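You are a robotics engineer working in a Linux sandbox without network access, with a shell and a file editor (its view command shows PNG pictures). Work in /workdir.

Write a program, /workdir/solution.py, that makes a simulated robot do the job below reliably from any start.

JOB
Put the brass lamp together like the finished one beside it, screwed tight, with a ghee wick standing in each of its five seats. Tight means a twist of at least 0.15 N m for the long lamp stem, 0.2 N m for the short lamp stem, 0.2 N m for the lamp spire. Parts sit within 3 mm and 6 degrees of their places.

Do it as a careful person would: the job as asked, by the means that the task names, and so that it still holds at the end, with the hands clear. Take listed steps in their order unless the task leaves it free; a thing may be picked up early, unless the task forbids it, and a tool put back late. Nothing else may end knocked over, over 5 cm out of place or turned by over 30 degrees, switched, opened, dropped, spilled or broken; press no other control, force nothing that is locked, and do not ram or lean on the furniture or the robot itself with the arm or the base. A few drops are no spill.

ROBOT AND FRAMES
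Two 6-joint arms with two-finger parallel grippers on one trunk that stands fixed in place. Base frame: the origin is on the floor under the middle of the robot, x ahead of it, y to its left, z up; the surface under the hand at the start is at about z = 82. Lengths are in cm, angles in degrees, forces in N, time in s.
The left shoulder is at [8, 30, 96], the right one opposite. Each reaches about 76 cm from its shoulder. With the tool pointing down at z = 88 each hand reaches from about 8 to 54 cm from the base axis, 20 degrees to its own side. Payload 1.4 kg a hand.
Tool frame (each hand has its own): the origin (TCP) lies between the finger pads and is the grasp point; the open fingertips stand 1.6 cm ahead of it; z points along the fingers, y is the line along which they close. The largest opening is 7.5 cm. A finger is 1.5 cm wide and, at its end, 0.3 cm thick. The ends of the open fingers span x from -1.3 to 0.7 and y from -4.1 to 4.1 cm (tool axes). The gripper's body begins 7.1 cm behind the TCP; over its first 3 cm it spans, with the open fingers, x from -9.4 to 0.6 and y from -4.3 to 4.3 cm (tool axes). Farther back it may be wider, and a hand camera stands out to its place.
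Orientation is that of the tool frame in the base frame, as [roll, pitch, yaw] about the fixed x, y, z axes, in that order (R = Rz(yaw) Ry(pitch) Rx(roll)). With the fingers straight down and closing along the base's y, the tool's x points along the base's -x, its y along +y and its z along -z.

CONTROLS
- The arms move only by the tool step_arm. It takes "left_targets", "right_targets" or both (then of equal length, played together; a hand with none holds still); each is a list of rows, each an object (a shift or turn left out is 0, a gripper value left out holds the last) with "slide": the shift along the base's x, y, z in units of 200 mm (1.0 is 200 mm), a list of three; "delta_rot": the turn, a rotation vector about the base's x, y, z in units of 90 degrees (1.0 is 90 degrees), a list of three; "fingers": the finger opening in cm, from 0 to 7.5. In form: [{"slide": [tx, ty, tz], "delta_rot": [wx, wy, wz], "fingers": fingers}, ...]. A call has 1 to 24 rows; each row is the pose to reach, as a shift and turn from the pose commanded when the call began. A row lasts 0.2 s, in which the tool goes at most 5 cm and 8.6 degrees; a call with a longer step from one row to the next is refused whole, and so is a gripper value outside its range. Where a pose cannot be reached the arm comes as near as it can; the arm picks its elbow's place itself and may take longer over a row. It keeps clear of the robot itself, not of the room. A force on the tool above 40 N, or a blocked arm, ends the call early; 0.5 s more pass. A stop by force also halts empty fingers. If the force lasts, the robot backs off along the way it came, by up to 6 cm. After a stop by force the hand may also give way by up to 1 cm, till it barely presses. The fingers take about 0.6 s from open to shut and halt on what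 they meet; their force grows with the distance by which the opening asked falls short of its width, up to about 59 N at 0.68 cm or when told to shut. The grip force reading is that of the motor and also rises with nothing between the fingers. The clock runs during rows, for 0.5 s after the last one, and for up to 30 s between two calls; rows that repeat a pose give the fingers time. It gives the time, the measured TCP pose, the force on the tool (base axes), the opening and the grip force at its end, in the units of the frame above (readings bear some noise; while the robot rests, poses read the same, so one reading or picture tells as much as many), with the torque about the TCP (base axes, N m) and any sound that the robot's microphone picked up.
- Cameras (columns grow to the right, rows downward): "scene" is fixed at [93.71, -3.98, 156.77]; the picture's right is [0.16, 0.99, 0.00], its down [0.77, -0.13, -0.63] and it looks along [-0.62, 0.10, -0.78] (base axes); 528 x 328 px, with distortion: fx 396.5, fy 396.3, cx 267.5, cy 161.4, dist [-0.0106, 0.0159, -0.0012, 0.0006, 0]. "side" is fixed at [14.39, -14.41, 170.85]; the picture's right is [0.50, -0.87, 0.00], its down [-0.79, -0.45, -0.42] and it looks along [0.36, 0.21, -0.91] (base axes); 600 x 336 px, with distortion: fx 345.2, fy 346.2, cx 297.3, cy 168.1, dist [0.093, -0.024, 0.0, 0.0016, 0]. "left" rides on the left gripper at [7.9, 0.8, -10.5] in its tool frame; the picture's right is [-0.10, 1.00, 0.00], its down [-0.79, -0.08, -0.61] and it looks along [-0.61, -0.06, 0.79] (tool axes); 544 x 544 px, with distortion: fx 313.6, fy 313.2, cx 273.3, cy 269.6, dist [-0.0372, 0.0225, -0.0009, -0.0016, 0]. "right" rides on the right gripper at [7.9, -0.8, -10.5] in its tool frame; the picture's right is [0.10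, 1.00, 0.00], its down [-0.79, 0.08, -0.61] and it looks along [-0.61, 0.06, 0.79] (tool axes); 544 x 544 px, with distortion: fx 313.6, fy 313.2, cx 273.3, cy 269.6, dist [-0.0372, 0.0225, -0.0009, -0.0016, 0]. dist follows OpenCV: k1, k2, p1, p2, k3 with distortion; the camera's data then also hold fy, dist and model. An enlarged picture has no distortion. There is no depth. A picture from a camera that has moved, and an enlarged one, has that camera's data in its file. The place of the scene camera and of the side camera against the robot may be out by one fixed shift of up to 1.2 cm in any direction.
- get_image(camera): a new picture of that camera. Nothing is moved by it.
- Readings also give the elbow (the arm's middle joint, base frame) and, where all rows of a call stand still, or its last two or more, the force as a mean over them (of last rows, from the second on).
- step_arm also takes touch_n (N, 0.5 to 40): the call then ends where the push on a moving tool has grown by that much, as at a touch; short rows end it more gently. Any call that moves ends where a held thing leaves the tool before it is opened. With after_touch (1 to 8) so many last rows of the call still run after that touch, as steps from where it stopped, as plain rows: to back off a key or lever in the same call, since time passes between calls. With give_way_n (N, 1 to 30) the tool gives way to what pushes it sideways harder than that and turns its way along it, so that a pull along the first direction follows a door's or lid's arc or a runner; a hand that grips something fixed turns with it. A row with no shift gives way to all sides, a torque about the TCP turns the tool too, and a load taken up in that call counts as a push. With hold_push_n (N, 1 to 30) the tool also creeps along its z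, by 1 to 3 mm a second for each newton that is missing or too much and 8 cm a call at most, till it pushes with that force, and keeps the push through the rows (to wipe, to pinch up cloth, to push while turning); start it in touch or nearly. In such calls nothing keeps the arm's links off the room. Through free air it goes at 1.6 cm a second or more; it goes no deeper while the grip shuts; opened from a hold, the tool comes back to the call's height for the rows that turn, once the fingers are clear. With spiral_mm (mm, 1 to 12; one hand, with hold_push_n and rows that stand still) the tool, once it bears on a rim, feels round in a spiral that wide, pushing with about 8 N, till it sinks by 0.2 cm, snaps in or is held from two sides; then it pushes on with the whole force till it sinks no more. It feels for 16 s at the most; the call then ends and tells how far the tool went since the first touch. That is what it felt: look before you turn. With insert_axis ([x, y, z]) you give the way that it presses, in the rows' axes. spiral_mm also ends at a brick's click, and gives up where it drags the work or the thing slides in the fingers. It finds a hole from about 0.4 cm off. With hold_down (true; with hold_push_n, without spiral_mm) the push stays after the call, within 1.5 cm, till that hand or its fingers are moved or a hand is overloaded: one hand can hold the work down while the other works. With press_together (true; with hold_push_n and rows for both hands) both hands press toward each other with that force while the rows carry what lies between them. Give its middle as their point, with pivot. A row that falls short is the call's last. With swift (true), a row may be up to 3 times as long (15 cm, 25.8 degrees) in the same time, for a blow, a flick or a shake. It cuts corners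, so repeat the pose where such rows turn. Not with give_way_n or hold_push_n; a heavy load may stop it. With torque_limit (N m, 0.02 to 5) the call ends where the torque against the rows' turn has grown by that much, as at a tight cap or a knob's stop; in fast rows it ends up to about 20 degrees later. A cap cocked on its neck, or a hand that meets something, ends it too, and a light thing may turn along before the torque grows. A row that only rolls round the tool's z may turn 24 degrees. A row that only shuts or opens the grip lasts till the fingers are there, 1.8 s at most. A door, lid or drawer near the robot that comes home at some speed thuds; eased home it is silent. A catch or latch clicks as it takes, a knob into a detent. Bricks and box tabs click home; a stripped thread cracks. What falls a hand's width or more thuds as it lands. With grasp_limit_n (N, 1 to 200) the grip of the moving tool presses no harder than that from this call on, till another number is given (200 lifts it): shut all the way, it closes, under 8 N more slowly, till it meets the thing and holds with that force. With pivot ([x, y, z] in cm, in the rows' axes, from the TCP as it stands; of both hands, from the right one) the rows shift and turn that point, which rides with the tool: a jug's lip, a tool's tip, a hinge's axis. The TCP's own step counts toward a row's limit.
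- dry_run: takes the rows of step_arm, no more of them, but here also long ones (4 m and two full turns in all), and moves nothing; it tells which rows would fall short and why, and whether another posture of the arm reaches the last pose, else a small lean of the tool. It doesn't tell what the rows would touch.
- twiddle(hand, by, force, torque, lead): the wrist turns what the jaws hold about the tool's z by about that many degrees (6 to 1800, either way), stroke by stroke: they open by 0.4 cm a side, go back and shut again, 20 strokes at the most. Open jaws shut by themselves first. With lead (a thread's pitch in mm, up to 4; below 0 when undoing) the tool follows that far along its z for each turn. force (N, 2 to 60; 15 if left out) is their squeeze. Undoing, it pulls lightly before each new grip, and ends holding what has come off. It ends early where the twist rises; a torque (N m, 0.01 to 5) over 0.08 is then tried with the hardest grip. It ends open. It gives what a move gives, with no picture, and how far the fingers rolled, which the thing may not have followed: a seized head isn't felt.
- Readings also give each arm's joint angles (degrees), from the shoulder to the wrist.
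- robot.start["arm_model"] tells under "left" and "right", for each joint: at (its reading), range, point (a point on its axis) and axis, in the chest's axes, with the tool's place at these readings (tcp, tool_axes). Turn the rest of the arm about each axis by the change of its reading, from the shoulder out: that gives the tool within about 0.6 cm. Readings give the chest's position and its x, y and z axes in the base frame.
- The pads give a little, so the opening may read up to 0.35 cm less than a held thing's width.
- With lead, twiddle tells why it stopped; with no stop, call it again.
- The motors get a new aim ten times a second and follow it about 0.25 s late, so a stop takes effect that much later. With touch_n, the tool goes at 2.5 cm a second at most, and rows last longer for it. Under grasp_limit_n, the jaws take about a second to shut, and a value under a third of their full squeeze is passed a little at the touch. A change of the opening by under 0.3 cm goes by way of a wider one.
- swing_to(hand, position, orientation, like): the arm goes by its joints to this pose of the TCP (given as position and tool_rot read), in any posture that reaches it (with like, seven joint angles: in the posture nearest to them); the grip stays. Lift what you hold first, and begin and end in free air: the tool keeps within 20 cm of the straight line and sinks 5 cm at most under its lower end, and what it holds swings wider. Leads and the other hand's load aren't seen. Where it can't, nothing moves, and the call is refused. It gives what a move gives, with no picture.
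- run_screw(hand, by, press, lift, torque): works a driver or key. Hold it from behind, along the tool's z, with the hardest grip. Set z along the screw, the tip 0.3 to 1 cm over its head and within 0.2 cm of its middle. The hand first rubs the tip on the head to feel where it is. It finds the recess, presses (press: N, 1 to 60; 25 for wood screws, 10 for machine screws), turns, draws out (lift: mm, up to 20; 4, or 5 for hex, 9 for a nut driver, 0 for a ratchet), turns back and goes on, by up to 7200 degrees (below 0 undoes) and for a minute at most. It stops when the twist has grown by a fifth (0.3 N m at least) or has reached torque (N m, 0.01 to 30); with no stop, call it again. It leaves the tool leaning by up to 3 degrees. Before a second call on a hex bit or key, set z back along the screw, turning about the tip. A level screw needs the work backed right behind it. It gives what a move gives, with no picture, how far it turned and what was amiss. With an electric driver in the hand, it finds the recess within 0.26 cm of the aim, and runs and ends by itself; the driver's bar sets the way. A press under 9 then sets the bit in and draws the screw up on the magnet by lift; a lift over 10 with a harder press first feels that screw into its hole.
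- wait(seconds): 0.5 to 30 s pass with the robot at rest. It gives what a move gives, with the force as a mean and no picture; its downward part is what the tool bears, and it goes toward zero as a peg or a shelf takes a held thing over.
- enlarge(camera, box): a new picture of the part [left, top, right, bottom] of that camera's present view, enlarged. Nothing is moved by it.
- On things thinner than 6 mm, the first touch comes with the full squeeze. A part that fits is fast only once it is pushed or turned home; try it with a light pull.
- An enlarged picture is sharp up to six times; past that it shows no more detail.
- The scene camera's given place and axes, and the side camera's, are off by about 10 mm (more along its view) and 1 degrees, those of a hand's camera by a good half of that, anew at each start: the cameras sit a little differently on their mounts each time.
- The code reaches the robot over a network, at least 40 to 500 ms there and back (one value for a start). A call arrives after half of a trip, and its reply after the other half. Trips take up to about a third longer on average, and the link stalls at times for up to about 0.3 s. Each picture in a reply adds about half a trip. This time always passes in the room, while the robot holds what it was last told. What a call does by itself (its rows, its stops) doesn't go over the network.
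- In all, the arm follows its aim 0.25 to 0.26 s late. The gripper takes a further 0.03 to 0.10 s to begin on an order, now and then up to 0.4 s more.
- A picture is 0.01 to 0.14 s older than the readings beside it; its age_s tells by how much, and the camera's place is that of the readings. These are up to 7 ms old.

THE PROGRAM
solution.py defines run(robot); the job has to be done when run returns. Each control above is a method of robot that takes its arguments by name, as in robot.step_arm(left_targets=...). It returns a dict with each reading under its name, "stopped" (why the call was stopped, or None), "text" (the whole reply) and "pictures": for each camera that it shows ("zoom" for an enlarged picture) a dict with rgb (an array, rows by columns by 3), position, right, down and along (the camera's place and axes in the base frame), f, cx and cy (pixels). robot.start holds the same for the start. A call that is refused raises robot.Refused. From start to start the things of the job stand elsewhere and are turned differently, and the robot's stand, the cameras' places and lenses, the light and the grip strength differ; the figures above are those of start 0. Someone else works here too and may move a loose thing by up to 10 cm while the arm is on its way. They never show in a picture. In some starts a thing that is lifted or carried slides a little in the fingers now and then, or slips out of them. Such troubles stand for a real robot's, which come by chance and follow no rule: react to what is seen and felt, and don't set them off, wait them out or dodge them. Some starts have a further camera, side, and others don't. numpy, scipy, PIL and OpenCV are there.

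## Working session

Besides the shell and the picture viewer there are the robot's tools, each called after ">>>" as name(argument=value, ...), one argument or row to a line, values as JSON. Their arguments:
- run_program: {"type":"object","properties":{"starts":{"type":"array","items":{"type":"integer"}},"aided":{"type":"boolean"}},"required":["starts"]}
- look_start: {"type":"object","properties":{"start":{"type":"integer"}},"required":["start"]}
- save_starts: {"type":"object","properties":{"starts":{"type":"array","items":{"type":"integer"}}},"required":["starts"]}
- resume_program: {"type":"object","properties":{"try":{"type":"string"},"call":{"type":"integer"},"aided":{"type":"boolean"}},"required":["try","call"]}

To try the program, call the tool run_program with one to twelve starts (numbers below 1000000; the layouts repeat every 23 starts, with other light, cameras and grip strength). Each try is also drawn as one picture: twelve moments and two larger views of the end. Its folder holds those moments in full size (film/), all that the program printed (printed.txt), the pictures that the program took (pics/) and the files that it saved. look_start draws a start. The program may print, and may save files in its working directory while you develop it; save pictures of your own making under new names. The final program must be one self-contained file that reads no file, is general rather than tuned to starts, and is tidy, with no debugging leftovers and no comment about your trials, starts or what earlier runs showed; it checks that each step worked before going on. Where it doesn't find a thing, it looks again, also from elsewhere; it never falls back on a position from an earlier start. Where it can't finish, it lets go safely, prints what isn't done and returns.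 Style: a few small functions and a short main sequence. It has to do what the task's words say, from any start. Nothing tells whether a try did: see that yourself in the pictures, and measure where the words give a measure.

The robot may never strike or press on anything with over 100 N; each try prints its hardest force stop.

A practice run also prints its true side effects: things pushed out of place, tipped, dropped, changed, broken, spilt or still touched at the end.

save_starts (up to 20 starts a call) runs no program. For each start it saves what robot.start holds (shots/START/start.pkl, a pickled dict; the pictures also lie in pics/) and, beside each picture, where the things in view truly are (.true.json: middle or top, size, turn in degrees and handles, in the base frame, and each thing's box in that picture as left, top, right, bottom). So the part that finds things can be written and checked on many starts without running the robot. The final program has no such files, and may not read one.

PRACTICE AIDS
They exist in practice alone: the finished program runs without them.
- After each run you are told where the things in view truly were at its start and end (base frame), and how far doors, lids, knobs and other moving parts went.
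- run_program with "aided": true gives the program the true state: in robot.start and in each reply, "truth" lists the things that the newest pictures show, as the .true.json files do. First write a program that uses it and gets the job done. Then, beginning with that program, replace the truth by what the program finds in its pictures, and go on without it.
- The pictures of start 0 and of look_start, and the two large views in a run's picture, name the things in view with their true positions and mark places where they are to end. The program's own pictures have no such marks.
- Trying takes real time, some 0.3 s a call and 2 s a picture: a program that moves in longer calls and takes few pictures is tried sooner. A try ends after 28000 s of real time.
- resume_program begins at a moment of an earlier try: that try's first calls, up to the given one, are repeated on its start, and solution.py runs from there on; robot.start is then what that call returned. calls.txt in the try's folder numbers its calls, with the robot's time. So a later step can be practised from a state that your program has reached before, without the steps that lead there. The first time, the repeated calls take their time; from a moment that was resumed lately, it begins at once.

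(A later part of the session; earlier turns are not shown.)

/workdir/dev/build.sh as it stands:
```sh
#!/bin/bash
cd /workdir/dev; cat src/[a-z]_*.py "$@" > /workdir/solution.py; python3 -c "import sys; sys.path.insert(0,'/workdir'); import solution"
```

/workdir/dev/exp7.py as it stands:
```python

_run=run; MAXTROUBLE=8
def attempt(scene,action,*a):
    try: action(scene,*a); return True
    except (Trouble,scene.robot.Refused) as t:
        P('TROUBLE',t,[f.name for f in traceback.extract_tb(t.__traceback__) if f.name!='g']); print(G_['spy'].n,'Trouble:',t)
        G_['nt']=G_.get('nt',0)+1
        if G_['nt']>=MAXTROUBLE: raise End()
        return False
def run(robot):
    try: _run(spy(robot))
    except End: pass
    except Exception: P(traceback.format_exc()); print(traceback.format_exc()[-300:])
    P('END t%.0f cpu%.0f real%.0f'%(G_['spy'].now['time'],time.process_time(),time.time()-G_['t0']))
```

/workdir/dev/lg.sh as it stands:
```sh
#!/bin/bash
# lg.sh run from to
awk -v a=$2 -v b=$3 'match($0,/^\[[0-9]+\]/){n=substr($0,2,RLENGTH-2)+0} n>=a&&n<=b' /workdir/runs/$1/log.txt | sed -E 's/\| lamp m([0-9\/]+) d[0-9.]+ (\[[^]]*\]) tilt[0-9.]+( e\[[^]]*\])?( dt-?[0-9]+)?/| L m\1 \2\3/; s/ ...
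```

```bash
cd /workdir/dev; sed 's/MAXTROUBLE=8/MAXTROUBLE=3/' exp7.py > exp13.py; ./build.sh dbg.py dbg2.py exp13.py; sed -n 560,640p ../runs/034_start215/calls.txt | tr '\n' ';'; echo; cat drop.py | head -60; tail -30 drop.out
```

```text
560 1006.6 s step_arm;561 1007.7 s step_arm;562 1010.9 s step_arm;563 1015.0 s step_arm;564 1015.9 s step_arm;565 1016.2 s enlarge;566 1016.5 s enlarge;567 1016.8 s enlarge;568 1017.0 s enlarge;569 1017.2 s enlarge;570 1017.4 s enlarge;571 1017.7 s enlarge;572 1017.9 s enlarge;573 1018.2 s enlarge;574 1026.1 s step_arm;575 1026.2 s get_image;576 1029.5 s step_arm;577 1029.7 s get_image;578 1034.0 s step_arm;579 1034.1 s get_image;580 1037.4 s step_arm;581 1037.6 s get_image;582 1041.4 s step_arm;583 1041.6 s get_image;584 1044.9 s step_arm;585 1045.7 s step_arm;586 1048.9 s step_arm;587 1049.0 s get_image;588 1052.2 s step_arm;589 1052.4 s get_image;590 1056.7 s step_arm;591 1056.8 s get_image;592 1060.2 s step_arm;593 1060.3 s get_image;594 1064.3 s step_arm;595 1064.5 s get_image;596 1068.0 s step_arm;597 1068.8 s step_arm;598 1099.0 s enlarge;599 1099.2 s enlarge;600 1099.5 s enlarge;601 1099.7 s enlarge;602 1100.0 s enlarge;603 1100.2 s enlarge;604 1100.4 s enlarge;605 1100.7 s enlarge;606 1100.9 s enlarge;607 1106.8 s step_arm;608 1107.0 s get_image;609 1110.1 s step_arm;610 1110.3 s get_image;611 1114.8 s step_arm;612 1114.9 s get_image;613 1118.2 s step_arm;614 1118.4 s get_image;615 1122.1 s step_arm;616 1122.2 s get_image;617 1125.5 s step_arm;618 1126.3 s step_arm;619 1129.5 s step_arm;620 1129.7 s get_image;621 1132.8 s step_arm;622 1132.9 s get_image;623 1137.0 s step_arm;624 1137.2 s get_image;625 1140.5 s step_arm;626 1140.7 s get_image;627 1144.7 s step_arm;628 1144.8 s get_image;629 1148.3 s step_arm;630 1149.1 s step_arm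;631 1179.3 s enlarge;632 1179.5 s enlarge;633 1179.8 s enlarge;634 1180.0 s enlarge;635 1180.2 s enlarge;636 1180.5 s enlarge;637 1180.8 s enlarge;638 1181.0 s enlarge;639 1181.2 s enlarge;640 1187.5 s step_arm;
# can the planner recover a dropped part?
import sys; sys.path.insert(0,'/workdir')
from fake import *
def scene_for(seed):
    rng=np.random.default_rng(seed); s=seed%23; s=s+(s==3); w=t8.world(s); r=Fake(w.robot.start); sc=Scene(r)
    sc.things,sc.board,sc.zone,sc.home=w.things,w.board,w.zone,w.lamp.place.copy()
    for a in sc.arms: leave_start(sc,a); park(sc,a)
    i=[0,2,4,5+rng.integers(5)][seed%4]
    for k,p in STEPS[:i]: sc.things.remove(sc.all(k)[0]); sc.book((k,p),True)
    kind,place=STEPS[i]; t=sc.all(kind)[0]; p0=t.at(2)
    while 1:
        spot=p0+rng.uniform(0,1)**1.5*(sc.lamp.place-p0)+rng.normal(0,4,3); spot[2]=sc.ground(spot)
        t.T=at_rest(t,turn(rng.uniform(0,360)*UP)@turn([0,[x for x in TILTS[kind] if x>50][-rng.integers(2)],0]),spot).T
        if spot[0]>sc.board.place[0]-20 and cKDTree(np.vstack([o.skin() for o in sc.without(t)])).query(t.skin())[0].min()>.25 and not overlaps(t,sc.without(t),False): break
    return sc,t,place
def one(seed):
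    O.clear(); sc,t,place=scene_for(seed); t0=time.process_time(); p=t.at(t.grip.height)
    near=min(sc.without(t),key=lambda o:cKDTree(o.skin()[:,:2]).query(p[:2])[0])
    o=f'{seed} {t.kind} at{p[:2].round(0)} off{[round((bearing(t.axis)-a.heading_to(p)+180)%360-180) for a in sc.arms]} r{[round(norm((p-a.shoulder[:3,3])[:2])) for a in sc.arms]} near {near.kind} {cKDTree(near.skin()[:,:2]).query(p[:2])[0]:.1f} L{norm((p-sc.lamp.place)[:2]):.0f}'
    try:
        if t.kind=='wick': place=sc.to_do[0][1]; sc.lamp.T=pose(sc.lamp.place,turn((sc.left.heading_to(sc.lamp.place)+120-bearing(place))*UP))
        for k in range(4):
            try: S.bring(sc,t,resting_place(t.kind,np.array(place)),.5); res='OK'; break
            except Trouble as e:
                if k==3 or 'gripped' not in str(e): raise
    except Trouble as e: res='FAIL '+str(e)[-24:]
    return f'{res} {o} '+' '.join(O)+f' cpu{time.process_time()-t0:.0f}'
if __name__=='__main__':
    for o in Pool(2).imap(one,[int(x) for x in sys.argv[1:]] or range(80)): print(o,flush=True)
OK 32 long stem at[ 58. -12.] off[5, -53] r[67, 55] near collar 3.3 L36 loR44>44/0.6* loL44>-44/0.5* loL24(0.9) cpu14
OK 33 short stem at[49. 15.] off[106, 40] r[45, 62] near lamp 3.1 L9 shR40>40(0.2)/0.9* shL48>-36* shL40 cpu20
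FAIL  spire lies out of reach 34 spire at[65. 16.] off[-63, -114] r[60, 75] near lamp 1.7 L9  cpu2
OK 35 wick at[38. 19.] off[78, 2] r[34, 59] near lamp 2.0 L10 wiR48>48(0.5)/0.9* wiL48>-32* wiL52/0.9 cpu18
OK 36 long stem at[46. 16.] off[91, 22] r[42, 61] near dish 6.3 L12 loL40>-48(0.2)/0.4* loL36 cpu2
OK 37 short stem at[59. 11.] off[121, 64] r[57, 67] near dish 2.9 L14 shL48>-28(0.3)/0.4* shL36 cpu2
OK 38 spire at[40.  5.] off[51, -31] r[43, 49] near wick 4.6 L24 spR20>-4(0.9)/0.6* spR48>-36* spL48 cpu12
OK 39 wick at[52. -1.] off[-41, -108] r[55, 54] near lamp 20.2 L28 wiR48>-40(0.9)/1.0* wiL52/1.0 cpu5
OK 40 long stem at[50. -4.] off[114, 45] r[55, 51] near dish 2.8 L25 diR52(0.7)/0.0* loL48>-40(0.8)/0.6* loL36 cpu4
OK 41 short stem at[36. 18.] off[-75, -154] r[32, 57] near wick 11.2 L19 shR40>-40* shL40 cpu6
FAIL  be gripped where it was 42 spire at[51. 28.] off[-7, -61] r[45, 73] near lamp 2.2 L9 rolll-99Dl40e0.8 rolll-99Dl30e1.6 rolll-99Dl30e1.6 rolll81Dl30e1.6 cpu7
OK 43 wick at[28. -2.] off[136, 28] r[38, 36] near wick 6.9 L40 wiL48>-40(0.6)/1.0* wiL56/1.0 cpu3
OK 44 long stem at[ 53. -10.] off[24, -39] r[62, 51] near dish 3.4 L34 diL36* loR24>12(0.3)/0.4* loR48>-40* loL40 cpu32
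FAIL ght arm has no clear way 45 short stem at[38. 19.] off[-60, -136] r[34, 58] near spire 4.9 L14 shR36>-40(0.2)* cpu5
OK 46 spire at[34.  5.] off[72, -21] r[37, 45] near wick 5.8 L28 spL-12>-16(0.5)/0.9* spL40>40* spR52>-48(0.8)/0.3* spL44 cpu18
OK 47 wick at[32. 13.] off[150, 56] r[31, 50] near wick 7.8 L18 wiL36>36* wiL52>-36(1.0)/0.9* wiL56/0.9 cpu16
OK 48 long stem at[37. 12.] off[63, -21] r[36, 52] near lamp 3.2 L9 loL-4>8(0.2)/0.7* loL52>-36(0.7)* loL36 cpu14
OK 49 short stem at[41.  8.] off[36, -42] r[42, 52] near spire 4.9 L12 rolll135Dl30e1.6 shL20>-4/0.8* shR44>-40* shL36 cpu18
OK 50 spire at[49. 10.] off[-102, -170] r[47, 58] near lamp 1.3 L10 spL-20>-20(0.2)/0.8* spR56>-44(0.2)/0.9* spL40 cpu10
OK 51 wick at[42. 17.] off[98, 25] r[38, 59] near lamp 5.5 L12 wiL-4>0(0.3)* wiL48>-40(0.6)/0.6* wiL56/0.9 cpu12
OK 52 long stem at[ 63. -13.] off[58, 4] r[71, 59] near collar 2.8 L33 diR44* loR36>36/0.5* loR-32>56(0.2)/0.8* loL40 cpu12
OK 53 short stem at[48.  6.] off[62, -9] r[48, 55] near dish 3.8 L14 rolll122Dl30e0.6 shL16>-4/0.6* shR44>-40* shL44 cpu18
OK 54 spire at[33. -1.] off[-15, -110] r[41, 40] near wick 7.3 L25 spR32>32* spR52>-48/0.3* spL44 cpu11
OK 55 wick at[45. 10.] off[149, 76] r[44, 56] near lamp 9.8 L17 wiL48>-36(0.9)* wiL48/0.9 cpu5
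OK 56 long stem at[ 67. -10.] off[118, 67] r[73, 65] near dish 13.1 L34 rollr175Dl40e1.1 loR48>48(0.8)/0.9* loL48>-40/0.9* loL36 cpu18
OK 57 short stem at[55. 23.] off[64, 9] r[49, 72] near finished lamp 3.2 L9 rolll-174Dl60e0.1 shL40>40(0.9)/0.9* shL4>12(0.5)* shL-36>48* shL44 cpu29
OK 58 spire at[40. 18.] off[71, -4] r[36, 59] near lamp 0.9 L9 spR48>48(0.7)/0.9* spL16>-16/0.9* spR48>-36* spL40 cpu28
FAIL eft arm has no clear way 59 wick at[51. 19.] off[71, 10] r[46, 66] near lamp 3.0 L10 wiL-32>4/0.8* cpu9
OK 60 long stem at[52. -1.] off[-128, 166] r[56, 55] near dish 5.6 L19 loR52>-36(0.6)/0.9* loL36 cpu4
OK 61 short stem at[50. 17.] off[16, -48] r[46, 64] near lamp 3.1 L9 shL28>0(0.9)/0.5* shL48>-36* shL44 cpu15
```

```bash
cd /workdir/runs; grep -l -i "left the tool" */printed.txt | tr '\n' ' '; echo; ls */log.txt | wc -l; ls */rec.pkl | wc -l; for f in $(grep -l -i "left the tool" */printed.txt); do d=$(dirname $f); echo "$d: $(grep -c 'Trouble.*left the tool' $f) $(tail -1 $f | cut -c1-80)"; done
```

```text
008_start14/printed.txt 016_start20/printed.txt 018_start59/printed.txt 018_start67/printed.txt 019_start53/printed.txt 020_start81/printed.txt 020_start85/printed.txt 020_start91/printed.txt 021_start100/printed.txt 021_start94/printed.txt 023_start65/printed.txt 023_start66/printed.txt 025_start101/printed.txt 025_start114/printed.txt 027_start119/printed.txt 027_start121/printed.txt 027_start130/printed.txt 028_start200/printed.txt 028_start201/printed.txt 028_start205/printed.txt 028_start206/printed.txt 034_start208/printed.txt 034_start214/printed.txt 034_start215/printed.txt 
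66
27
008_start14: 0 open long stem [([57.0, 25.4, 83.6], 164.0, 97, 80.7)]
016_start20: 1 
018_start59: 1 856 Trouble: the left arm was stopped: stopped in row 5 (left hand): the held th
018_start67: 1 The lamp is put together and its wicks are set.
019_start53: 1 927 Trouble: the left arm was stopped: stopped in row 1 (left hand): the held th
020_start81: 1 The lamp is put together and its wicks are set.
020_start85: 1 The lamp is put together and its wicks are set.
020_start91: 3 771 Trouble: the lamp was not found
021_start100: 1 The lamp is put together and its wicks are set.
021_start94: 2 349 Trouble: the short stem was not found
023_start65: 1 The lamp is put together and its wicks are set.
023_start66: 1 362 Trouble: the collar was not found
025_start101: 2 490 Trouble: the collar was not found
025_start114: 1 The lamp is put together and its wicks are set.
027_start119: 1 The lamp is put together and its wicks are set.
027_start121: 1 The lamp is put together and its wicks are set.
027_start130: 1 The lamp is put together and its wicks are set.
028_start200: 1 The lamp is put together and its wicks are set.
028_start201: 1 The lamp is put together and its wicks are set.
028_start205: 1 The lamp is put together and its wicks are set.
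028_start206: 1 The lamp is put together and its wicks are set.
034_start208: 1 The lamp is put together and its wicks are set.
034_start214: 1 The lamp is put together and its wicks are set.
034_start215: 1 Not done: spire, wick, wick, wick, wick, wick
```

>>> run_program(
  starts=[215],
  aided=true,
)

```text
start 215: the program ran to its end; ended at 2039 s after 1080 calls; force stops 1, the hardest at 40 N; side effects: none; picture: runs/035_start215/film.png
truly, at the start (base frame, cm): lamp foot middle [51.3, 17.0, 84.2], turned -113.0 degrees; lamp collar middle [52.5, -19.0, 83.6], turned -90.0 degrees; oil dish middle [55.9, -7.2, 84.2], turned -70.0 degrees; ghee wick middle [38.5, 17.5, 83.6], turned -9.0 degrees; ghee wick middle [42.9, -0.9, 84.5], turned -1.0 degrees; ghee wick middle [34.1, -9.1, 83.6], turned 7.0 degrees; ghee wick middle [41.8, -14.8, 84.5], turned 174.0 degrees; ghee wick middle [45.1, -31.2, 83.6], turned 179.0 degrees; long lamp stem middle [61.5, -19.8, 87.7], turned -90.0 degrees; short lamp stem middle [46.0, -11.5, 87.2], turned -90.0 degrees; lamp spire middle [35.9, -1.0, 85.5], turned 6.0 degrees; finished brass lamp middle [50.6, 40.9, 95.1], turned -120.0 degrees; lamp board middle [51.5, -11.0, 82.4], turned -90.0 degrees; onion middle [53.0, -58.0, 85.9], turned -90.0 degrees; ginger root middle [46.0, -64.0, 83.4], turned -10.0 degrees; left burner knob middle [76.6, 32.0, 87.3], turned to 0.0 degrees (shut 0.0, open 180.0)
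truly, at the end (base frame, cm): lamp foot middle [53.5, 17.5, 84.2], turned -38.0 degrees; lamp collar middle [53.4, 17.5, 93.0], turned -67.0 degrees; oil dish middle [53.0, 18.0, 99.8], turned -131.0 degrees; ghee wick middle [50.2, 20.7, 100.8], turned -25.0 degrees; ghee wick middle [49.6, 15.2, 100.8], turned 53.0 degrees; ghee wick middle [58.0, 17.0, 100.8], turned -68.0 degrees; ghee wick middle [55.5, 21.7, 100.8], turned -148.0 degrees; ghee wick middle [54.5, 13.0, 100.8], turned -90.0 degrees; long lamp stem middle [53.5, 17.5, 90.1], turned 40.0 degrees; short lamp stem middle [53.5, 17.5, 98.0], turned -115.0 degrees; lamp spire middle [53.5, 17.5, 104.6], turned -109.0 degrees; finished brass lamp middle [50.6, 40.9, 95.1], turned -120.0 degrees; lamp board middle [51.5, -11.0, 82.4], turned -90.0 degrees
truly, parts that move: left burner knob turns from 0 (shut) to 180 (open) degrees: 0 at the start, 0 to 0 on the way, 0 at the end; right burner knob turns from 0 (shut) to 180 (open) degrees: 0 at the start, 0 to 0 on the way, 0 at the end; left store cupboard door turns from 0 (shut) to 108 (open) degrees: 0 at the start, 0 to 0 on the way, 0 at the end; lighter button slides from 0 (shut) to 14 (open) mm: -0 at the start, -0 to -0 on the way, -0 at the end; right pot cupboard door turns from 0 (shut) to 108 (open) degrees: 0 at the start, 0 to 0 on the way, 0 at the end; right store cupboard door turns from 0 (shut) to 108 (open) degrees: 0 at the start, 0 to 0 on the way, 0 at the end
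The long stem is tight, at a twist of 0.39 N m.
[271] STOPPED stopped in row 1 (left hand): the force on the tool passed its limit at 40 N (the readings are from after the stop); the commanded pose is now the measured one
271 Trouble: the left arm did not get there: stopped in row 1 (left hand): the force on the tool passed its limit at 40 N (the readings are from after the stop); the commanded pose is now the measured one
The short stem is tight, at a twist of 0.36 N m.
The spire is tight, at a twist of 0.54 N m.
The lamp is put together and its wicks are set.
```

```bash
cd /workdir/dev; ./lg.sh 035_start215 225 330 230; sed -n 535,565p ../runs/034_start215/calls.txt | tr '\n' ';'; echo; sed -n 255,285p ../runs/035_start215/calls.txt | tr '\n' ';'; cat tc.py
```

```text
[226] -> stroke 0.33 long stem [([54.2, 15.3, 90.1], 88.0, 0, 85.2)] | foot [([54.2, 15.3, 84.2], 10.0, 0, 82.0)]
[228] l| long m83 d0.18 [56.36 17.14 85.14] tilt0.3 e[ 2.14 1.86 -0.11] dt0 | L m76 [56.43 17.12 82. ] e[2.23 1.82 0. ]
[231] -> grip w3.6 f51.5 at[-0.17 -0.02 0.05]
[234] -> stroke 0.27 long stem [([51.8, 16.1, 90.1], 44.0, 0, 85.2)] | foot [([51.8, 16.1, 84.2], -34.0, 0, 82.0)]
[239] l| L m79/75/78 [54.12 17.86 82. ] e[2.32 1.76 0. ]
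[239] STATE mount t487 cpu148 real534
[239] mount collar
[239] STATE move t487 cpu154 real540
[239] carry_out collar right take[ 1.55 30.94 36. 36. ] leave[ 1.6 48.14 36. 36. ] to [41.63 9.55 82. ] tilt0
[243] r| colla m95 d0.04 [ 54.54 -17.5 82.93] tilt0.0 e[2.04 1.5 0.08] dt0
[245] r| colla m93 d0.06 [ 54.49 -17.53 82.95] tilt0.0 e[1.99 1.47 0.1 ] dt0
[247] r| colla m91 d0.04 [ 54.46 -17.56 82.98] tilt0.0 e[1.96 1.44 0.13] dt0
[252] -> grip w5.31 f51.2 at[-0.07 0.1 0.92]
[253] -> pick_up w5.31 short[-0.01 0.2 -0.51 0.25 0.32 0.05] sag[ 0. -0.65 -0.47 -1.03 0.17 -0. ] [ 54.44 -17.68 84.98] e[1.94 1.42 0.13] dt0
[253] put_down 
[255] r| colla m97 d0.22 [41.35 9.52 83.4 ] tilt0.8 e[ 2.14 1.62 -0.05] dt-0 hold[-0.15 0.03 0.93]
[257] r| colla m95 d0.18 [41.12 9.38 82.29] tilt0.5 e[ 2.22 1.68 -0.06] dt-0 hold[-0.15 0.03 0.93]
[262] r| colla m92 d0.06 [41.46 9.65 82. ] tilt0.0 e[2.16 1.65 0.05] dt0
[262] STATE move t533 cpu162 real578
[262] carry_out collar left take[ 1.6 -33.5 36. 36. ] leave[ 1.6 -16.84 36. 36. ] to [54.12 17.86 92.22] tilt0
[266] l| colla m88 d0.26 [41.33 9.83 82.13] tilt0.0 e[2.03 1.83 0.18] dt0
[268] l| colla m95 d0.06 [41.27 9.84 82.13] tilt0.0 e[1.97 1.84 0.18] dt0
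[270] l| colla m97 d0.05 [41.27 9.83 82.09] tilt0.0 e[1.97 1.83 0.14] dt0
[271] TROUBLE the left arm did not get there: stopped in row 1 (left hand): the force on the tool passed its limit at 40 N (the readings are from after the stop); the commanded pose is now the measured one ['attempt', 'assemble', 
[271] free_hand left
[276] free_hand right
[276] survey 
[309] -> survey 11 views lost [] done 1 
 dish m61 [58.65 -5.45 82.9 ] tilt0 e[ 2.09 1.51 -0. ] dt0 
 lamp m76 [54.11 17.75 82. ] tilt0 e[2.31 1.65 0. ] dt0 
 colla m77 [41.42 9.68 82.09] tilt0 e[2.12 1.68 0.14] dt0 
 short m87 [48.07 -9.89 82.9 ] tilt0 e[2.07 1.61 0. ] dt0 
 spire m82 [38.03 0.7 82. ] tilt0 e[2.13 1.7 0. ] dt0 
 wick m94 [36.21 -7.38 82. ] tilt0 e[2.11 1.72 0.01] dt0 
 wick m92 [40.7 19.25 82. ] tilt0 e[2.2 1.75 0.01] dt0 
 wick m87 [ 47.04 -29.66 82. ] tilt0 e[1.94 1.54 0.01] dt0 
 finis m64 [53.61 42.32 82. ] tilt0 e[ 2.4 1.77 -0. ] dt0 
 wick m70 [ 43.86 -13.16 82.9 ] tilt0 e[2.06 1.64 0.01] dt0 
 wick m69 [45.02 0.77 82.9 ] tilt0 e[2.12 1.67 0.01] dt0
[309] STATE mount t620 cpu247 real709
[309] mount collar
[309] STATE move t620 cpu249 real712
[309] carry_out collar left take[ 1.6 -33.42 36. 36. ] leave[ 1.6 -16.89 36. 36. ] to [54.11 17.75 92.22] tilt0
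[311] l| colla m86 d0.15 [41.32 9.79 82.13] tilt0.0 e[2.02 1.79 0.18] dt0
[313] l| colla m94 d0.04 [41.3 9.79 82.1 ] tilt0.0 e[2. 1.79 0.15] dt0
[315] l| colla m97 d0.05 [41.31 9.78 82.05] tilt0.0 e[2.01 1.78 0.1 ] dt0
[319] -> grip w5.22 f51.1 at[-0.14 0.02 0.89]
[320] -> pick_up w5.22 short[ 0.17 0.08 -0.27 0.1 -0.36 0.02] sag[-0. -0.53 -0.45 -1.07 -0.02 -0.02] [41.23 9.73 84.05] e[2.03 1.73 0.1 ] dt0
[320] STATE fit t667 cpu253 real736
[320] fit_on [ 0. 0. 10.22] 2.68
[324] l| colla m99/84/90 d0.41 [54.33 17.67 96.23] tilt0.7 e[ 2.24 1.57 -0.02] dt-0 | L m80/76/94 [54.08 17.72 82. ] e[2.28 1.62 0. ] hold[-0.28 -0.01 1.09]
535 965.7 s enlarge;536 966.0 s enlarge;537 970.9 s step_arm;538 971.1 s get_image;539 971.3 s enlarge;540 971.6 s enlarge;541 976.5 s step_arm;542 977.6 s step_arm;543 979.7 s step_arm;544 979.8 s get_image;545 980.1 s enlarge;546 980.3 s enlarge;547 990.5 s step_arm;548 990.6 s get_image;549 993.0 s step_arm;550 993.1 s get_image;551 995.5 s step_arm;552 995.7 s get_image;553 997.6 s step_arm;554 998.4 s step_arm;555 999.3 s step_arm;556 1000.2 s step_arm;557 1001.8 s step_arm;558 1004.3 s step_arm;559 1005.8 s step_arm;560 1006.6 s step_arm;561 1007.7 s step_arm;562 1010.9 s step_arm;563 1015.0 s step_arm;564 1015.9 s step_arm;565 1016.2 s enlarge;
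255 522.4 s get_image;256 524.5 s step_arm;257 524.6 s get_image;258 527.0 s step_arm;259 527.9 s step_arm;260 529.8 s step_arm;261 533.3 s step_arm;262 533.4 s get_image;263 540.0 s step_arm;264 540.9 s step_arm;265 543.9 s step_arm;266 544.1 s get_image;267 546.7 s step_arm;268 546.9 s get_image;269 550.9 s step_arm;270 551.1 s get_image;271 555.1 s step_arm;272 556.0 s step_arm;273 556.8 s step_arm;274 560.0 s step_arm;275 563.0 s step_arm;276 563.9 s step_arm;277 564.1 s enlarge;278 564.3 s enlarge;279 564.6 s enlarge;280 564.9 s enlarge;281 565.1 s enlarge;282 565.4 s enlarge;283 565.7 s enlarge;284 565.9 s enlarge;285 566.1 s enlarge;# tc.py run a b kind [minz]: calls with truth
import sys,pickle
run,a,b=sys.argv[1],int(sys.argv[2]),int(sys.argv[3]); kinds=sys.argv[4].split(','); zmin=float(sys.argv[5]) if len(sys.argv)>5 else 0
f=open(f'/workdir/runs/{run}/rec.pkl','rb')
for i in range(b+1):
    try: n,k,r=pickle.load(f)
    except EOFError: break
    if i<a or n!='step_arm': continue
    h='left' if 'left_targets' in k else 'right'; rows=k[h+'_targets']
    print(i,h[0],len(rows),rows[0].get('fingers',''),'to',[round(20*x,1) for x in rows[-1]['slide']],r[h+'_position'],'w',r[h+'_width'],r[h+'_grasp_force'],'F',r[h+'_contact_force'],'M',r[h+'_moment'][2],*[f"{t['centre']}t{t['tilt']}" for t in r.get('truth') or [] if any(x in t['name'] for x in kinds) and t['centre'][2]>zmin],'STOP' if r['stopped'] else '')
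```

```bash
cd /workdir/dev; cat src/b_parts.py; grep -n "carry_out" ../runs/035_start215/log.txt
```

```text
# ---------------------------------------------------------------- the parts

COUNTER, BOARD_THICKNESS, BOARD_HALF = 82.0, 0.9, np.array([14.0, 12.5])
ORIGIN = np.zeros(3)
SEATS = ring(4.62, 0.62, np.radians(np.arange(0, 360, 72)))
SPOUT = np.arange(-13, 14.0)
SHAPES = {
    "foot": Lathe((0, 0), (5.58, 0), (5.58, .31), (5.2, .4), (5.1, .83), (3.41, 1.28), (3.27, 1.61),
                  (2.04, 2.1), (1.55, 2.8), (1.68, 2.95), (1.58, 3.14), (.38, 3.14), (.38, 4.15),
                  (.24, 4.4), (0, 4.4)),
    "long stem": Lathe((0, 0), (1.47, 0), (1.47, .3), (1.15, .86), (1.27, 1.23), (1.69, 1.81), (1.81, 2.31),
                       (1.86, 2.84), (1.77, 3.2), (1.28, 4.09), (1.04, 4.78), (.93, 5.63), (1.31, 5.92),
                       (.97, 6.6), (1.4, 6.97), (.37, 6.97), (.37, 9.51), (.24, 9.7), (0, 9.7)),
    "collar": Lathe((.5, 0), (1.53, 0), (2.55, .33), (2.65, .58), (2.59, 1.11), (1.34, 1.5), (.59, 1.5), (.5, 0)),
    "short stem": Lathe((0, 0), (1.37, 0), (1.37, .31), (1.04, .72), (1.27, 1.45), (1.26, 2.73), (.97, 3.54),
                        (1.17, 4.14), (1.44, 4.46), (1.8, 4.71), (.39, 4.71), (.39, 8.28), (.23, 8.6), (0, 8.6)),
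    "dish": Lathe((.43, 0), (4.19, 0), (6.35, .65), (6.92, 1.65), (6.59, 1.65), (6.01, .65), (1.23, .65),
                  (1.23, 2.6), (.43, 2.6), (.43, 0)),
    "spire": Lathe((0, 0), (1.24, 0), (1.24, .32), (.88, .69), (1.36, 1.45), (1.52, 2.04), (1.52, 2.88),
                   (1.35, 3.27), (.83, 4.08), (.57, 4.58), (.73, 5.05), (.65, 5.3), (.39, 5.8), (.09, 7), (0, 7)),
    "wick": Lathe((0, 0), (1.05, 0), (1.05, 1.3), (.38, 1.94), (.29, 1.94), (.1, 3.22), (0, 3.22)),
    "seat": Lathe((1.46, 0), (1.36, .33), (1.27, 0), (1.46, 0)),
}
PIECES = {kind: [(shape, ORIGIN)] for kind, shape in SHAPES.items()}
PIECES["dish"] += [(SHAPES["seat"], seat) for seat in SEATS]
PIECES["dish"] += [(Wire(ring(6.92 + 1.38 * np.exp(-(SPOUT / 6.3) ** 2), 1.68, np.radians(SPOUT + a)), (0, 0, 1.68)),
                    ORIGIN) for a in range(0, 360, 72)]
CORNERS = BOARD_HALF * [(1, 1), (-1, 1), (-1, -1), (1, -1), (1, 1)]
PIECES["board"] = [(Wire(np.c_[CORNERS, [z] * 5], BOARD_THICKNESS / 2 * UP), ORIGIN) for z in (0, BOARD_THICKNESS)]
PIECES["board"] += [(box(*CORNERS[::2].T, (0, BOARD_THICKNESS - 0.25)), ORIGIN)]

# Height of each part's underside in the lamp, from the bottom up.
LEVEL = {"long stem": 3.2, "collar": 10.22, "short stem": 11.74, "dish": 16.56, "spire": 19.18}
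WICK_PLACES = [tuple(seat + (LEVEL["dish"] + 0.04) * UP) for seat in SEATS]
STEPS = [(kind, (0, 0, LEVEL[kind])) for kind in LEVEL] + [("wick", place) for place in WICK_PLACES]
THREADED, THREAD_LENGTH = ("long stem", "short stem", "spire"), 0.6
# Where a part is gripped: above its underside and ahead of the TCP; its width there; its weight and the
# squeeze (N); and by how much the open fingers are wider. A standing wick is taken by its tip.
Grip = collections.namedtuple("Grip", "height depth width weight squeeze play", defaults=(200, 2.2))
GRIP = {"long stem": Grip(2.6, 0.1, 3.7, 4.0), "collar": Grip(1.1, 0.95, 5.3, 2.0),
        "short stem": Grip(4.65, 0.3, 3.6, 2.0), "dish": Grip(2.05, 0.7, 2.45, 6.5),
        "spire": Grip(2.4, 0.2, 3.05, 2.0), "wick": Grip(3.05, 0.85, 0.55, 0.0, 6, 1.4)}
GRIP["lamp"] = GRIP["spire"]._replace(height=LEVEL["spire"] + GRIP["spire"].height)
LYING_GRIP = GRIP | {"short stem": Grip(2.0, 0.95, 2.8, 2.0), "wick": Grip(1.0, 0.95, 2.1, 0.0, 6, 1.1)}
# The tilts at which a part can come to rest.
TILTS = {"long stem": (0, 97), "short stem": (0, 84), "spire": (0, 85, 109), "wick": (0, 30, 90, 117)}


def resting_place(kind, place):
    """Where a part comes to rest on the lamp before any screwing."""
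    return place + THREAD_LENGTH * (kind in THREADED) * UP


def lamp_pieces(steps):
    return PIECES["foot"] + [(solid, offset + place) for kind, place in steps for solid, offset in PIECES[kind]]


PIECES["finished lamp"] = lamp_pieces(STEPS)
18:[39] carry_out long stem right take[ 1.6  10.05 36.   36.  ] leave[ 1.6  48.14 36.   36.  ] to [41.63  9.55 82.  ] tilt0
29:[61] carry_out long stem left take[  1.6  -33.18  36.    36.  ] leave[  1.6  -16.17  36.    36.  ] to [53.66 18.59 85.8 ] tilt0
100:[239] carry_out collar right take[ 1.55 30.94 36.   36.  ] leave[ 1.6  48.14 36.   36.  ] to [41.63  9.55 82.  ] tilt0
111:[262] carry_out collar left take[  1.6 -33.5  36.   36. ] leave[  1.6  -16.84  36.    36.  ] to [54.12 17.86 92.22] tilt0
115:[271] TROUBLE the left arm did not get there: stopped in row 1 (left hand): the force on the tool passed its limit at 40 N (the readings are from after the stop); the commanded pose is now the measured one ['attempt', 'assemble', 'mount', 'bring', 'carry_out', 'pick_up', 'reach_for', 'glide', 'follow', 'send']
134:[309] carry_out collar left take[  1.6  -33.42  36.    36.  ] leave[  1.6  -16.89  36.    36.  ] to [54.11 17.75 92.22] tilt0
151:[350] carry_out short stem left take[  1.5  -19.07  40.    40.  ] leave[  1.58 -16.94  40.    40.  ] to [54.05 17.72 94.34] tilt0
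223:[537] carry_out dish left take[  1.53 -45.28  48.    48.  ] leave[  1.5  -13.98  48.    48.  ] to [55.   20.06 98.56] tilt0
239:[573] carry_out spire left take[  1.49 -18.91  44.    44.  ] leave[  1.57 -14.01  44.    44.  ] to [ 55.    20.03 101.78] tilt0
317:[771] carry_out wick left take[  1.55 -54.17  48.    48.  ] leave[  0.74 -35.87  48.    48.  ] to [55.56 24.34 99.22] tilt0
346:[856] carry_out wick left take[  1.54 -51.35  52.    52.  ] leave[ 0.62 -9.55 52.   52.  ] to [57.14 23.5  99.22] tilt0
361:[889] carry_out wick left take[  1.57 -20.91  44.    44.  ] leave[  1.3 -39.   44.   44. ] to [52.38 22.33 99.22] tilt0
379:[941] carry_out wick left take[  1.52 -39.9   56.    56.  ] leave[ 1.19 26.15 56.   56.  ] to [51.76 16.81 99.22] tilt0
397:[998] carry_out wick right take[ 1.6  -2.07 36.   36.  ] leave[ 1.6  35.13 36.   36.  ] to [41.62 -4.39 82.9 ] tilt0
408:[1021] carry_out wick left take[  1.54 -46.42  52.    52.  ] leave[ 0.59  7.79 52.   52.  ] to [56.8  14.74 99.22] tilt0
```

```bash
cd /workdir/dev; python3 tc.py 035_start215 243 276 collar; python3 tc.py 035_start215 309 322 collar;  python3 tc.py 035_start215 573 595 spire; grep -l "passed its limit" ../runs/0[2-3]*/printed.txt
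```

```text
244 r 5  to [1.4, 1.4, -7.3] [50.33, -20.26, 89.82] w 7.53 0.1 F [-0.6, -1.5, 2.1] M 0.05 [52.5, -19.0, 83.6]t0 
246 r 3  to [1.1, 0.9, -4.0] [51.49, -19.36, 85.79] w 7.53 0.1 F [-0.2, -1.3, 3.1] M 0.04 [52.5, -19.0, 83.6]t0 
248 r 1  to [1.1, 0.3, -0.6] [51.93, -19.21, 84.56] w 7.53 0.0 F [-3.2, -1.3, 0.7] M 0.03 [52.5, -19.0, 83.6]t0 
249 r 1  to [-0.1, -0.2, 0.5] [52.04, -19.29, 84.66] w 7.53 0.1 F [-2.8, -1.7, -1.2] M 0.02 [52.5, -19.0, 83.6]t0 
250 r 1  to [-0.2, 0.2, -0.2] [52.04, -19.19, 84.66] w 7.53 0.1 F [2.1, 0.1, 1.6] M -0.02 [52.5, -19.0, 83.6]t0 
251 r 1  to [-0.0, -0.1, -0.1] [52.05, -19.22, 84.67] w 7.53 0.1 F [1.3, 0.0, 0.3] M -0.03 [52.5, -19.0, 83.6]t0 
252 r 4 0.22 to [0.0, 0.0, 0.0] [52.06, -19.2, 84.67] w 5.31 51.2 F [1.5, 0.1, 0.6] M -0.02 [52.5, -19.1, 83.6]t0 
253 r 7  to [0.8, 0.1, 3.0] [52.0, -19.24, 86.68] w 5.31 51.1 F [0.9, -0.9, -1.8] M 0.04 [52.5, -19.1, 85.6]t0 
254 r 19  to [-13.6, 27.1, -2.0] [38.73, 7.64, 85.43] w 5.31 50.6 F [1.3, -0.4, -0.3] M 0.07 [39.2, 7.9, 84.2]t1 
256 r 2  to [0.0, -0.1, -1.1] [38.67, 7.4, 84.31] w 5.31 51.4 F [-0.1, 0.4, 0.3] M 0.04 [38.9, 7.7, 83.1]t1 
258 r 2  to [0.3, -0.3, -0.9] [39.01, 7.57, 83.96] w 5.31 50.7 F [0.1, 0.8, 1.2] M -0.05 [39.3, 8.0, 82.8]t0 
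259 r 1  to [-0.6, -0.2, 0.1] [38.96, 7.6, 83.99] w 5.31 50.9 F [2.1, 2.1, 1.1] M -0.01 [39.3, 8.0, 82.8]t0 
260 r 1 7.5 to [0.0, 0.0, 0.0] [38.86, 7.68, 83.98] w 7.51 0.0 F [0.8, 0.1, 0.2] M -0.01 [39.3, 8.0, 82.7]t0 
261 r 14  to [-3.0, -3.2, 12.7] [36.06, 4.38, 95.72] w 7.51 0.1 F [2.3, 1.4, -2.5] M 0.03 [39.3, 8.0, 82.7]t0 
263 r 17 7.5 to [-9.8, -30.6, 7.3] [26.43, -26.28, 104.08] w 7.51 0.0 F [3.5, -0.5, 2.3] M -0.02 [39.3, 8.0, 82.7]t0 
264 r 1  to [0.2, -0.1, 0.1] [26.43, -26.26, 104.08] w 7.51 0.1 F [0.0, 1.0, -0.8] M -0.03 [39.3, 8.0, 82.7]t0 
265 l 11 7.5 to [9.5, -15.9, -8.1] [35.04, 10.47, 95.63] w 7.48 0.0 F [-2.2, 2.7, -1.6] M -0.05 [39.3, 8.0, 82.7]t0 
267 l 5  to [1.4, -0.8, -7.3] [36.94, 9.15, 89.03] w 7.48 0.1 F [-0.2, -1.2, 2.8] M 0.02 [39.3, 8.0, 82.7]t0 
269 l 3  to [1.2, -0.7, -4.0] [38.18, 8.4, 84.94] w 7.48 0.1 F [-0.3, -2.0, 2.3] M 0.11 [39.3, 8.0, 82.7]t0 
271 l 1  to [0.4, -0.2, -1.3] [38.54, 8.25, 83.69] w 7.48 0.1 F [-0.5, -0.4, 0.0] M -0.05 [39.3, 8.0, 82.7]t0 STOP
272 l 1  to [0.0, 0.0, 0.0] [38.54, 8.25, 83.69] w 7.48 0.2 F [-0.4, 0.6, 0.2] M -0.01 [39.3, 8.0, 82.7]t0 
273 l 1 7.5 to [0.0, 0.0, 0.0] [38.54, 8.25, 83.69] w 7.48 0.0 F [0.1, -0.1, 0.8] M 0.02 [39.3, 8.0, 82.7]t0 
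274 l 12  to [-3.1, 2.3, 11.5] [35.3, 10.55, 94.4] w 7.48 0.0 F [0.4, -0.3, -2.9] M 0.05 [39.3, 8.0, 82.7]t0 
275 l 11 7.5 to [-8.9, 15.7, 9.3] [26.62, 26.27, 103.97] w 7.48 0.1 F [1.0, -2.2, -2.7] M 0.05 [39.3, 8.0, 82.7]t0 
276 l 1  to [0.1, 0.0, -0.4] [26.61, 26.25, 103.95] w 7.48 0.0 F [-0.9, -0.5, 0.7] M 0.02 [39.3, 8.0, 82.7]t0 
309 r 1  to [0.4, -0.2, 0.2] [26.67, -26.47, 103.88] w 7.51 0.0 F [-0.5, 2.5, -1.3] M -0.01 [39.3, 8.0, 82.7]t0 
310 l 11 7.5 to [9.0, -15.9, -8.0] [35.0, 10.57, 95.56] w 7.48 0.1 F [-3.0, 2.7, -0.9] M -0.07 [39.3, 8.0, 82.7]t0 
312 l 4  to [1.3, -1.0, -7.0] [36.83, 9.23, 89.15] w 7.48 0.1 F [-0.4, 0.0, 2.2] M 0.05 [39.3, 8.0, 82.7]t0 
314 l 3  to [1.2, -0.7, -4.1] [38.05, 8.41, 85.02] w 7.48 0.0 F [0.3, -1.5, 2.5] M -0.03 [39.3, 8.0, 82.7]t0 
316 l 1  to [1.2, -0.5, -0.7] [38.67, 8.31, 83.75] w 7.48 0.1 F [-5.2, 2.8, 1.1] M 0.03 [39.3, 8.0, 82.7]t0 
317 l 1  to [-0.6, -0.2, 0.3] [38.72, 8.18, 83.84] w 7.48 0.0 F [2.0, -1.4, -2.3] M -0.02 [39.3, 8.0, 82.7]t0 
318 l 1  to [0.0, 0.1, -0.1] [38.71, 8.17, 83.82] w 7.48 0.1 F [1.5, -1.7, -0.6] M 0.0 [39.3, 8.0, 82.7]t0 
319 l 4 0.22 to [0.0, 0.0, 0.0] [38.7, 8.22, 83.78] w 5.22 51.1 F [0.0, -0.5, 0.4] M 0.01 [39.2, 8.0, 82.8]t0 
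320 l 7  to [0.7, -0.4, 2.7] [38.65, 8.21, 85.79] w 5.22 50.7 F [0.2, -0.5, -2.3] M 0.0 [39.2, 8.0, 84.7]t0 
321 l 14  to [12.9, 8.6, 12.2] [51.56, 16.3, 98.01] w 5.15 46.9 F [-8.4, 2.7, -5.7] M 0.0 [52.1, 16.1, 97.0]t1 
574 l 11 5.25 to [-16.6, -19.1, -15.2] [30.68, 0.93, 95.78] w 5.28 0.1 F [2.1, -2.2, 2.3] M -0.07 [35.9, -1.0, 85.5]t0 
576 l 5  to [2.8, -1.1, -7.1] [33.48, -0.43, 89.65] w 5.28 0.0 F [-2.0, 1.3, 1.5] M 0.04 [35.9, -1.0, 85.5]t0 
578 l 3  to [1.8, -0.5, -3.8] [35.24, -0.78, 85.72] w 5.28 0.2 F [-1.7, 0.8, 2.0] M 0.06 [35.9, -1.0, 85.5]t0 
580 l 1  to [1.0, -0.8, -0.6] [35.75, -1.21, 84.56] w 5.28 0.1 F [-4.5, 4.1, 1.5] M 0.02 [35.9, -1.0, 85.5]t0 
581 l 1  to [-0.1, 0.3, 0.5] [35.97, -1.17, 84.66] w 5.28 0.0 F [1.7, -4.1, -0.7] M 0.04 [35.9, -1.0, 85.5]t0 
582 l 1  to [-0.1, -0.0, -0.2] [35.83, -1.13, 84.53] w 5.28 0.0 F [1.1, -2.2, -1.2] M -0.06 [35.9, -1.0, 85.5]t0 
583 l 4 0.22 to [0.0, 0.0, 0.0] [35.83, -1.13, 84.54] w 2.92 50.7 F [0.5, -1.1, -0.3] M 0.01 [35.9, -1.0, 85.5]t0 
584 l 7  to [0.5, -0.5, 2.8] [35.91, -1.13, 86.59] w 2.92 51.2 F [-0.8, 0.3, -0.9] M -0.04 [35.9, -1.0, 87.6]t0 
585 l 18  to [17.1, 20.0, 19.4] [53.13, 18.67, 106.03] w 2.92 50.9 F [-5.6, 0.8, -5.8] M 0.08 [53.1, 18.6, 107.3]t1 
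589 l 1  to [-0.7, -0.1, -0.5] [52.81, 18.73, 104.67] w 2.92 51.1 F [8.3, -1.2, 1.6] M -0.1 [52.9, 18.8, 105.9]t1 
590 l 1  to [-0.1, -0.3, 0.1] [52.45, 18.42, 104.76] w 2.92 50.9 F [5.8, -0.6, 0.6] M 0.02 [52.5, 18.5, 106.0]t0 
591 l 1  to [0.3, 0.2, -0.5] [52.43, 18.48, 104.79] w 2.92 51.1 F [-2.7, 1.9, -3.6] M 0.04 [52.5, 18.6, 106.0]t1 
592 l 1  to [0.2, 0.0, 0.1] [52.55, 18.51, 104.95] w 2.92 51.0 F [-6.4, 2.5, -6.4] M -0.02 [52.6, 18.5, 106.2]t0 
593 l 1  to [0.0, -0.1, 0.0] [52.52, 18.47, 104.97] w 2.92 50.9 F [-3.9, 1.6, -3.4] M 0.0 [52.6, 18.5, 106.3]t0 
594 l 1  to [0.0, -0.0, -0.0] [52.53, 18.47, 104.97] w 2.92 51.1 F [-2.6, 0.9, -3.8] M -0.05 [52.6, 18.5, 106.3]t0 
595 l 1  to [0.0, -0.0, -0.0] [52.56, 18.45, 105.01] w 2.92 51.1 F [-5.3, 1.1, -4.2] M -0.02 [52.6, 18.5, 106.3]t0 
../runs/023_start51/printed.txt
../runs/035_start215/printed.txt
```

View /workdir/runs/035_start215/look0270.jpg

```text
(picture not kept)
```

```bash
cd /workdir; cat > solution.py <<'EOF'
def run(robot):
    def show(a):
        print(a.get('time'), [(t['centre'], t['tilt']) for t in a.get('truth') or [] if 'spire' in t['name']], a.get('left_position'), a.get('left_width'), [l for l in a.get('text','').split('\n') if 'sound' in l or 'thud' in l or 'stopped' in l])
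    show(robot.start)
    for i in range(14):
        show(robot.get_image(camera='scene'))
    for i in range(8):
        show(robot.wait(seconds=0.5))
EOF
```

```text
(no output)
```

>>> resume_program(
  try="034_start215",
  call=558,
  aided=true,
)

```text
start 215: the program ran to its end; ended at 1017 s after 22 calls; force stops 0; side effects: nl spire on the floor; picture: runs/036_start215/film.png
truly, at the start (base frame, cm): lamp foot middle [51.3, 17.0, 84.2], turned -113.0 degrees; lamp collar middle [52.5, -19.0, 83.6], turned -90.0 degrees; oil dish middle [55.9, -7.2, 84.2], turned -70.0 degrees; ghee wick middle [38.5, 17.5, 83.6], turned -9.0 degrees; ghee wick middle [42.9, -0.9, 84.5], turned -1.0 degrees; ghee wick middle [34.1, -9.1, 83.6], turned 7.0 degrees; ghee wick middle [41.8, -14.8, 84.5], turned 174.0 degrees; ghee wick middle [45.1, -31.2, 83.6], turned 179.0 degrees; long lamp stem middle [61.5, -19.8, 87.7], turned -90.0 degrees; short lamp stem middle [46.0, -11.5, 87.2], turned -90.0 degrees; lamp spire middle [35.9, -1.0, 85.5], turned 6.0 degrees; finished brass lamp middle [50.6, 40.9, 95.1], turned -120.0 degrees; lamp board middle [51.5, -11.0, 82.4], turned -90.0 degrees; onion middle [53.0, -58.0, 85.9], turned -90.0 degrees; ginger root middle [46.0, -64.0, 83.4], turned -10.0 degrees; left burner knob middle [76.6, 32.0, 87.3], turned to 0.0 degrees (shut 0.0, open 180.0)
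truly, at the end (base frame, cm): lamp foot middle [53.3, 16.3, 84.2], turned -85.0 degrees; lamp collar middle [53.3, 16.4, 93.0], turned -124.0 degrees; oil dish middle [52.9, 15.9, 99.8], turned -39.0 degrees; ghee wick middle [38.5, 17.5, 83.6], turned -9.0 degrees; ghee wick middle [47.5, -5.5, 84.5], turned -2.0 degrees; ghee wick middle [34.1, -9.1, 83.6], turned 7.0 degrees; ghee wick middle [41.8, -14.8, 84.5], turned 174.0 degrees; ghee wick middle [45.1, -31.2, 83.6], turned 179.0 degrees; long lamp stem middle [53.3, 16.3, 90.1], turned -10.0 degrees; short lamp stem middle [53.3, 16.3, 98.0], turned -176.0 degrees; lamp spire middle [22.4, 24.6, 1.6], turned 32.0 degrees; lamp board middle [51.5, -11.0, 82.4], turned -90.0 degrees; right burner knob middle [76.6, 0.9, 87.3], turned to 0.0 degrees (shut 0.0, open 180.0); left store cupboard door middle [36.4, -0.6, 47.0], turned to 0.0 degrees (shut 0.0, open 108.0)
truly, parts that move: left burner knob turns from 0 (shut) to 180 (open) degrees: 0 at the start, 0 to 0 on the way, 0 at the end; right burner knob turns from 0 (shut) to 180 (open) degrees: 0 at the start, 0 to 0 on the way, 0 at the end; left store cupboard door turns from 0 (shut) to 108 (open) degrees: 0 at the start, 0 to 0 on the way, 0 at the end; lighter button slides from 0 (shut) to 14 (open) mm: -0 at the start, -0 to -0 on the way, -0 at the end; right pot cupboard door turns from 0 (shut) to 108 (open) degrees: 0 at the start, 0 to 0 on the way, 0 at the end
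1004.3 [([22.1, 25.0, 1.6], 92)] [36.61, -2.08, 88.13] 0.25 ['heard: thud', 'stopped in row 7 (left hand): the held thing left the tool; the commanded pose is now the measured one']
None [([22.3, 24.6, 1.6], 85)] None None []
None [([22.5, 24.6, 1.6], 84)] None None []
None [([22.4, 24.6, 1.6], 84)] None None []
None [([22.4, 24.6, 1.6], 84)] None None []
None [([22.4, 24.6, 1.6], 84)] None None []
None [([22.4, 24.6, 1.6], 84)] None None []
None [([22.4, 24.6, 1.6], 84)] None None []
None [([22.4, 24.6, 1.6], 84)] None None []
None [([22.4, 24.6, 1.6], 84)] None None []
None [([22.4, 24.6, 1.6], 84)] None None []
None [([22.4, 24.6, 1.6], 84)] None None []
None [([22.4, 24.6, 1.6], 84)] None None []
None [([22.4, 24.6, 1.6], 84)] None None []
None [([22.4, 24.6, 1.6], 84)] None None []
1008.9 [([22.4, 24.6, 1.6], 84)] [36.61, -2.08, 88.12] 0.25 []
1010.1 [([22.4, 24.6, 1.6], 84)] [36.61, -2.08, 88.12] 0.25 []
1011.4 [([22.4, 24.6, 1.6], 84)] [36.61, -2.08, 88.12] 0.25 []
1012.5 [([22.4, 24.6, 1.6], 84)] [36.61, -2.08, 88.12] 0.25 []
1013.7 [([22.4, 24.6, 1.6], 84)] [36.61, -2.08, 88.12] 0.25 []
1014.9 [([22.4, 24.6, 1.6], 84)] [36.61, -2.08, 88.12] 0.25 []
1016.1 [([22.4, 24.6, 1.6], 84)] [36.61, -2.08, 88.12] 0.25 []
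1017.2 [([22.4, 24.6, 1.6], 84)] [36.61, -2.08, 88.12] 0.25 []
```

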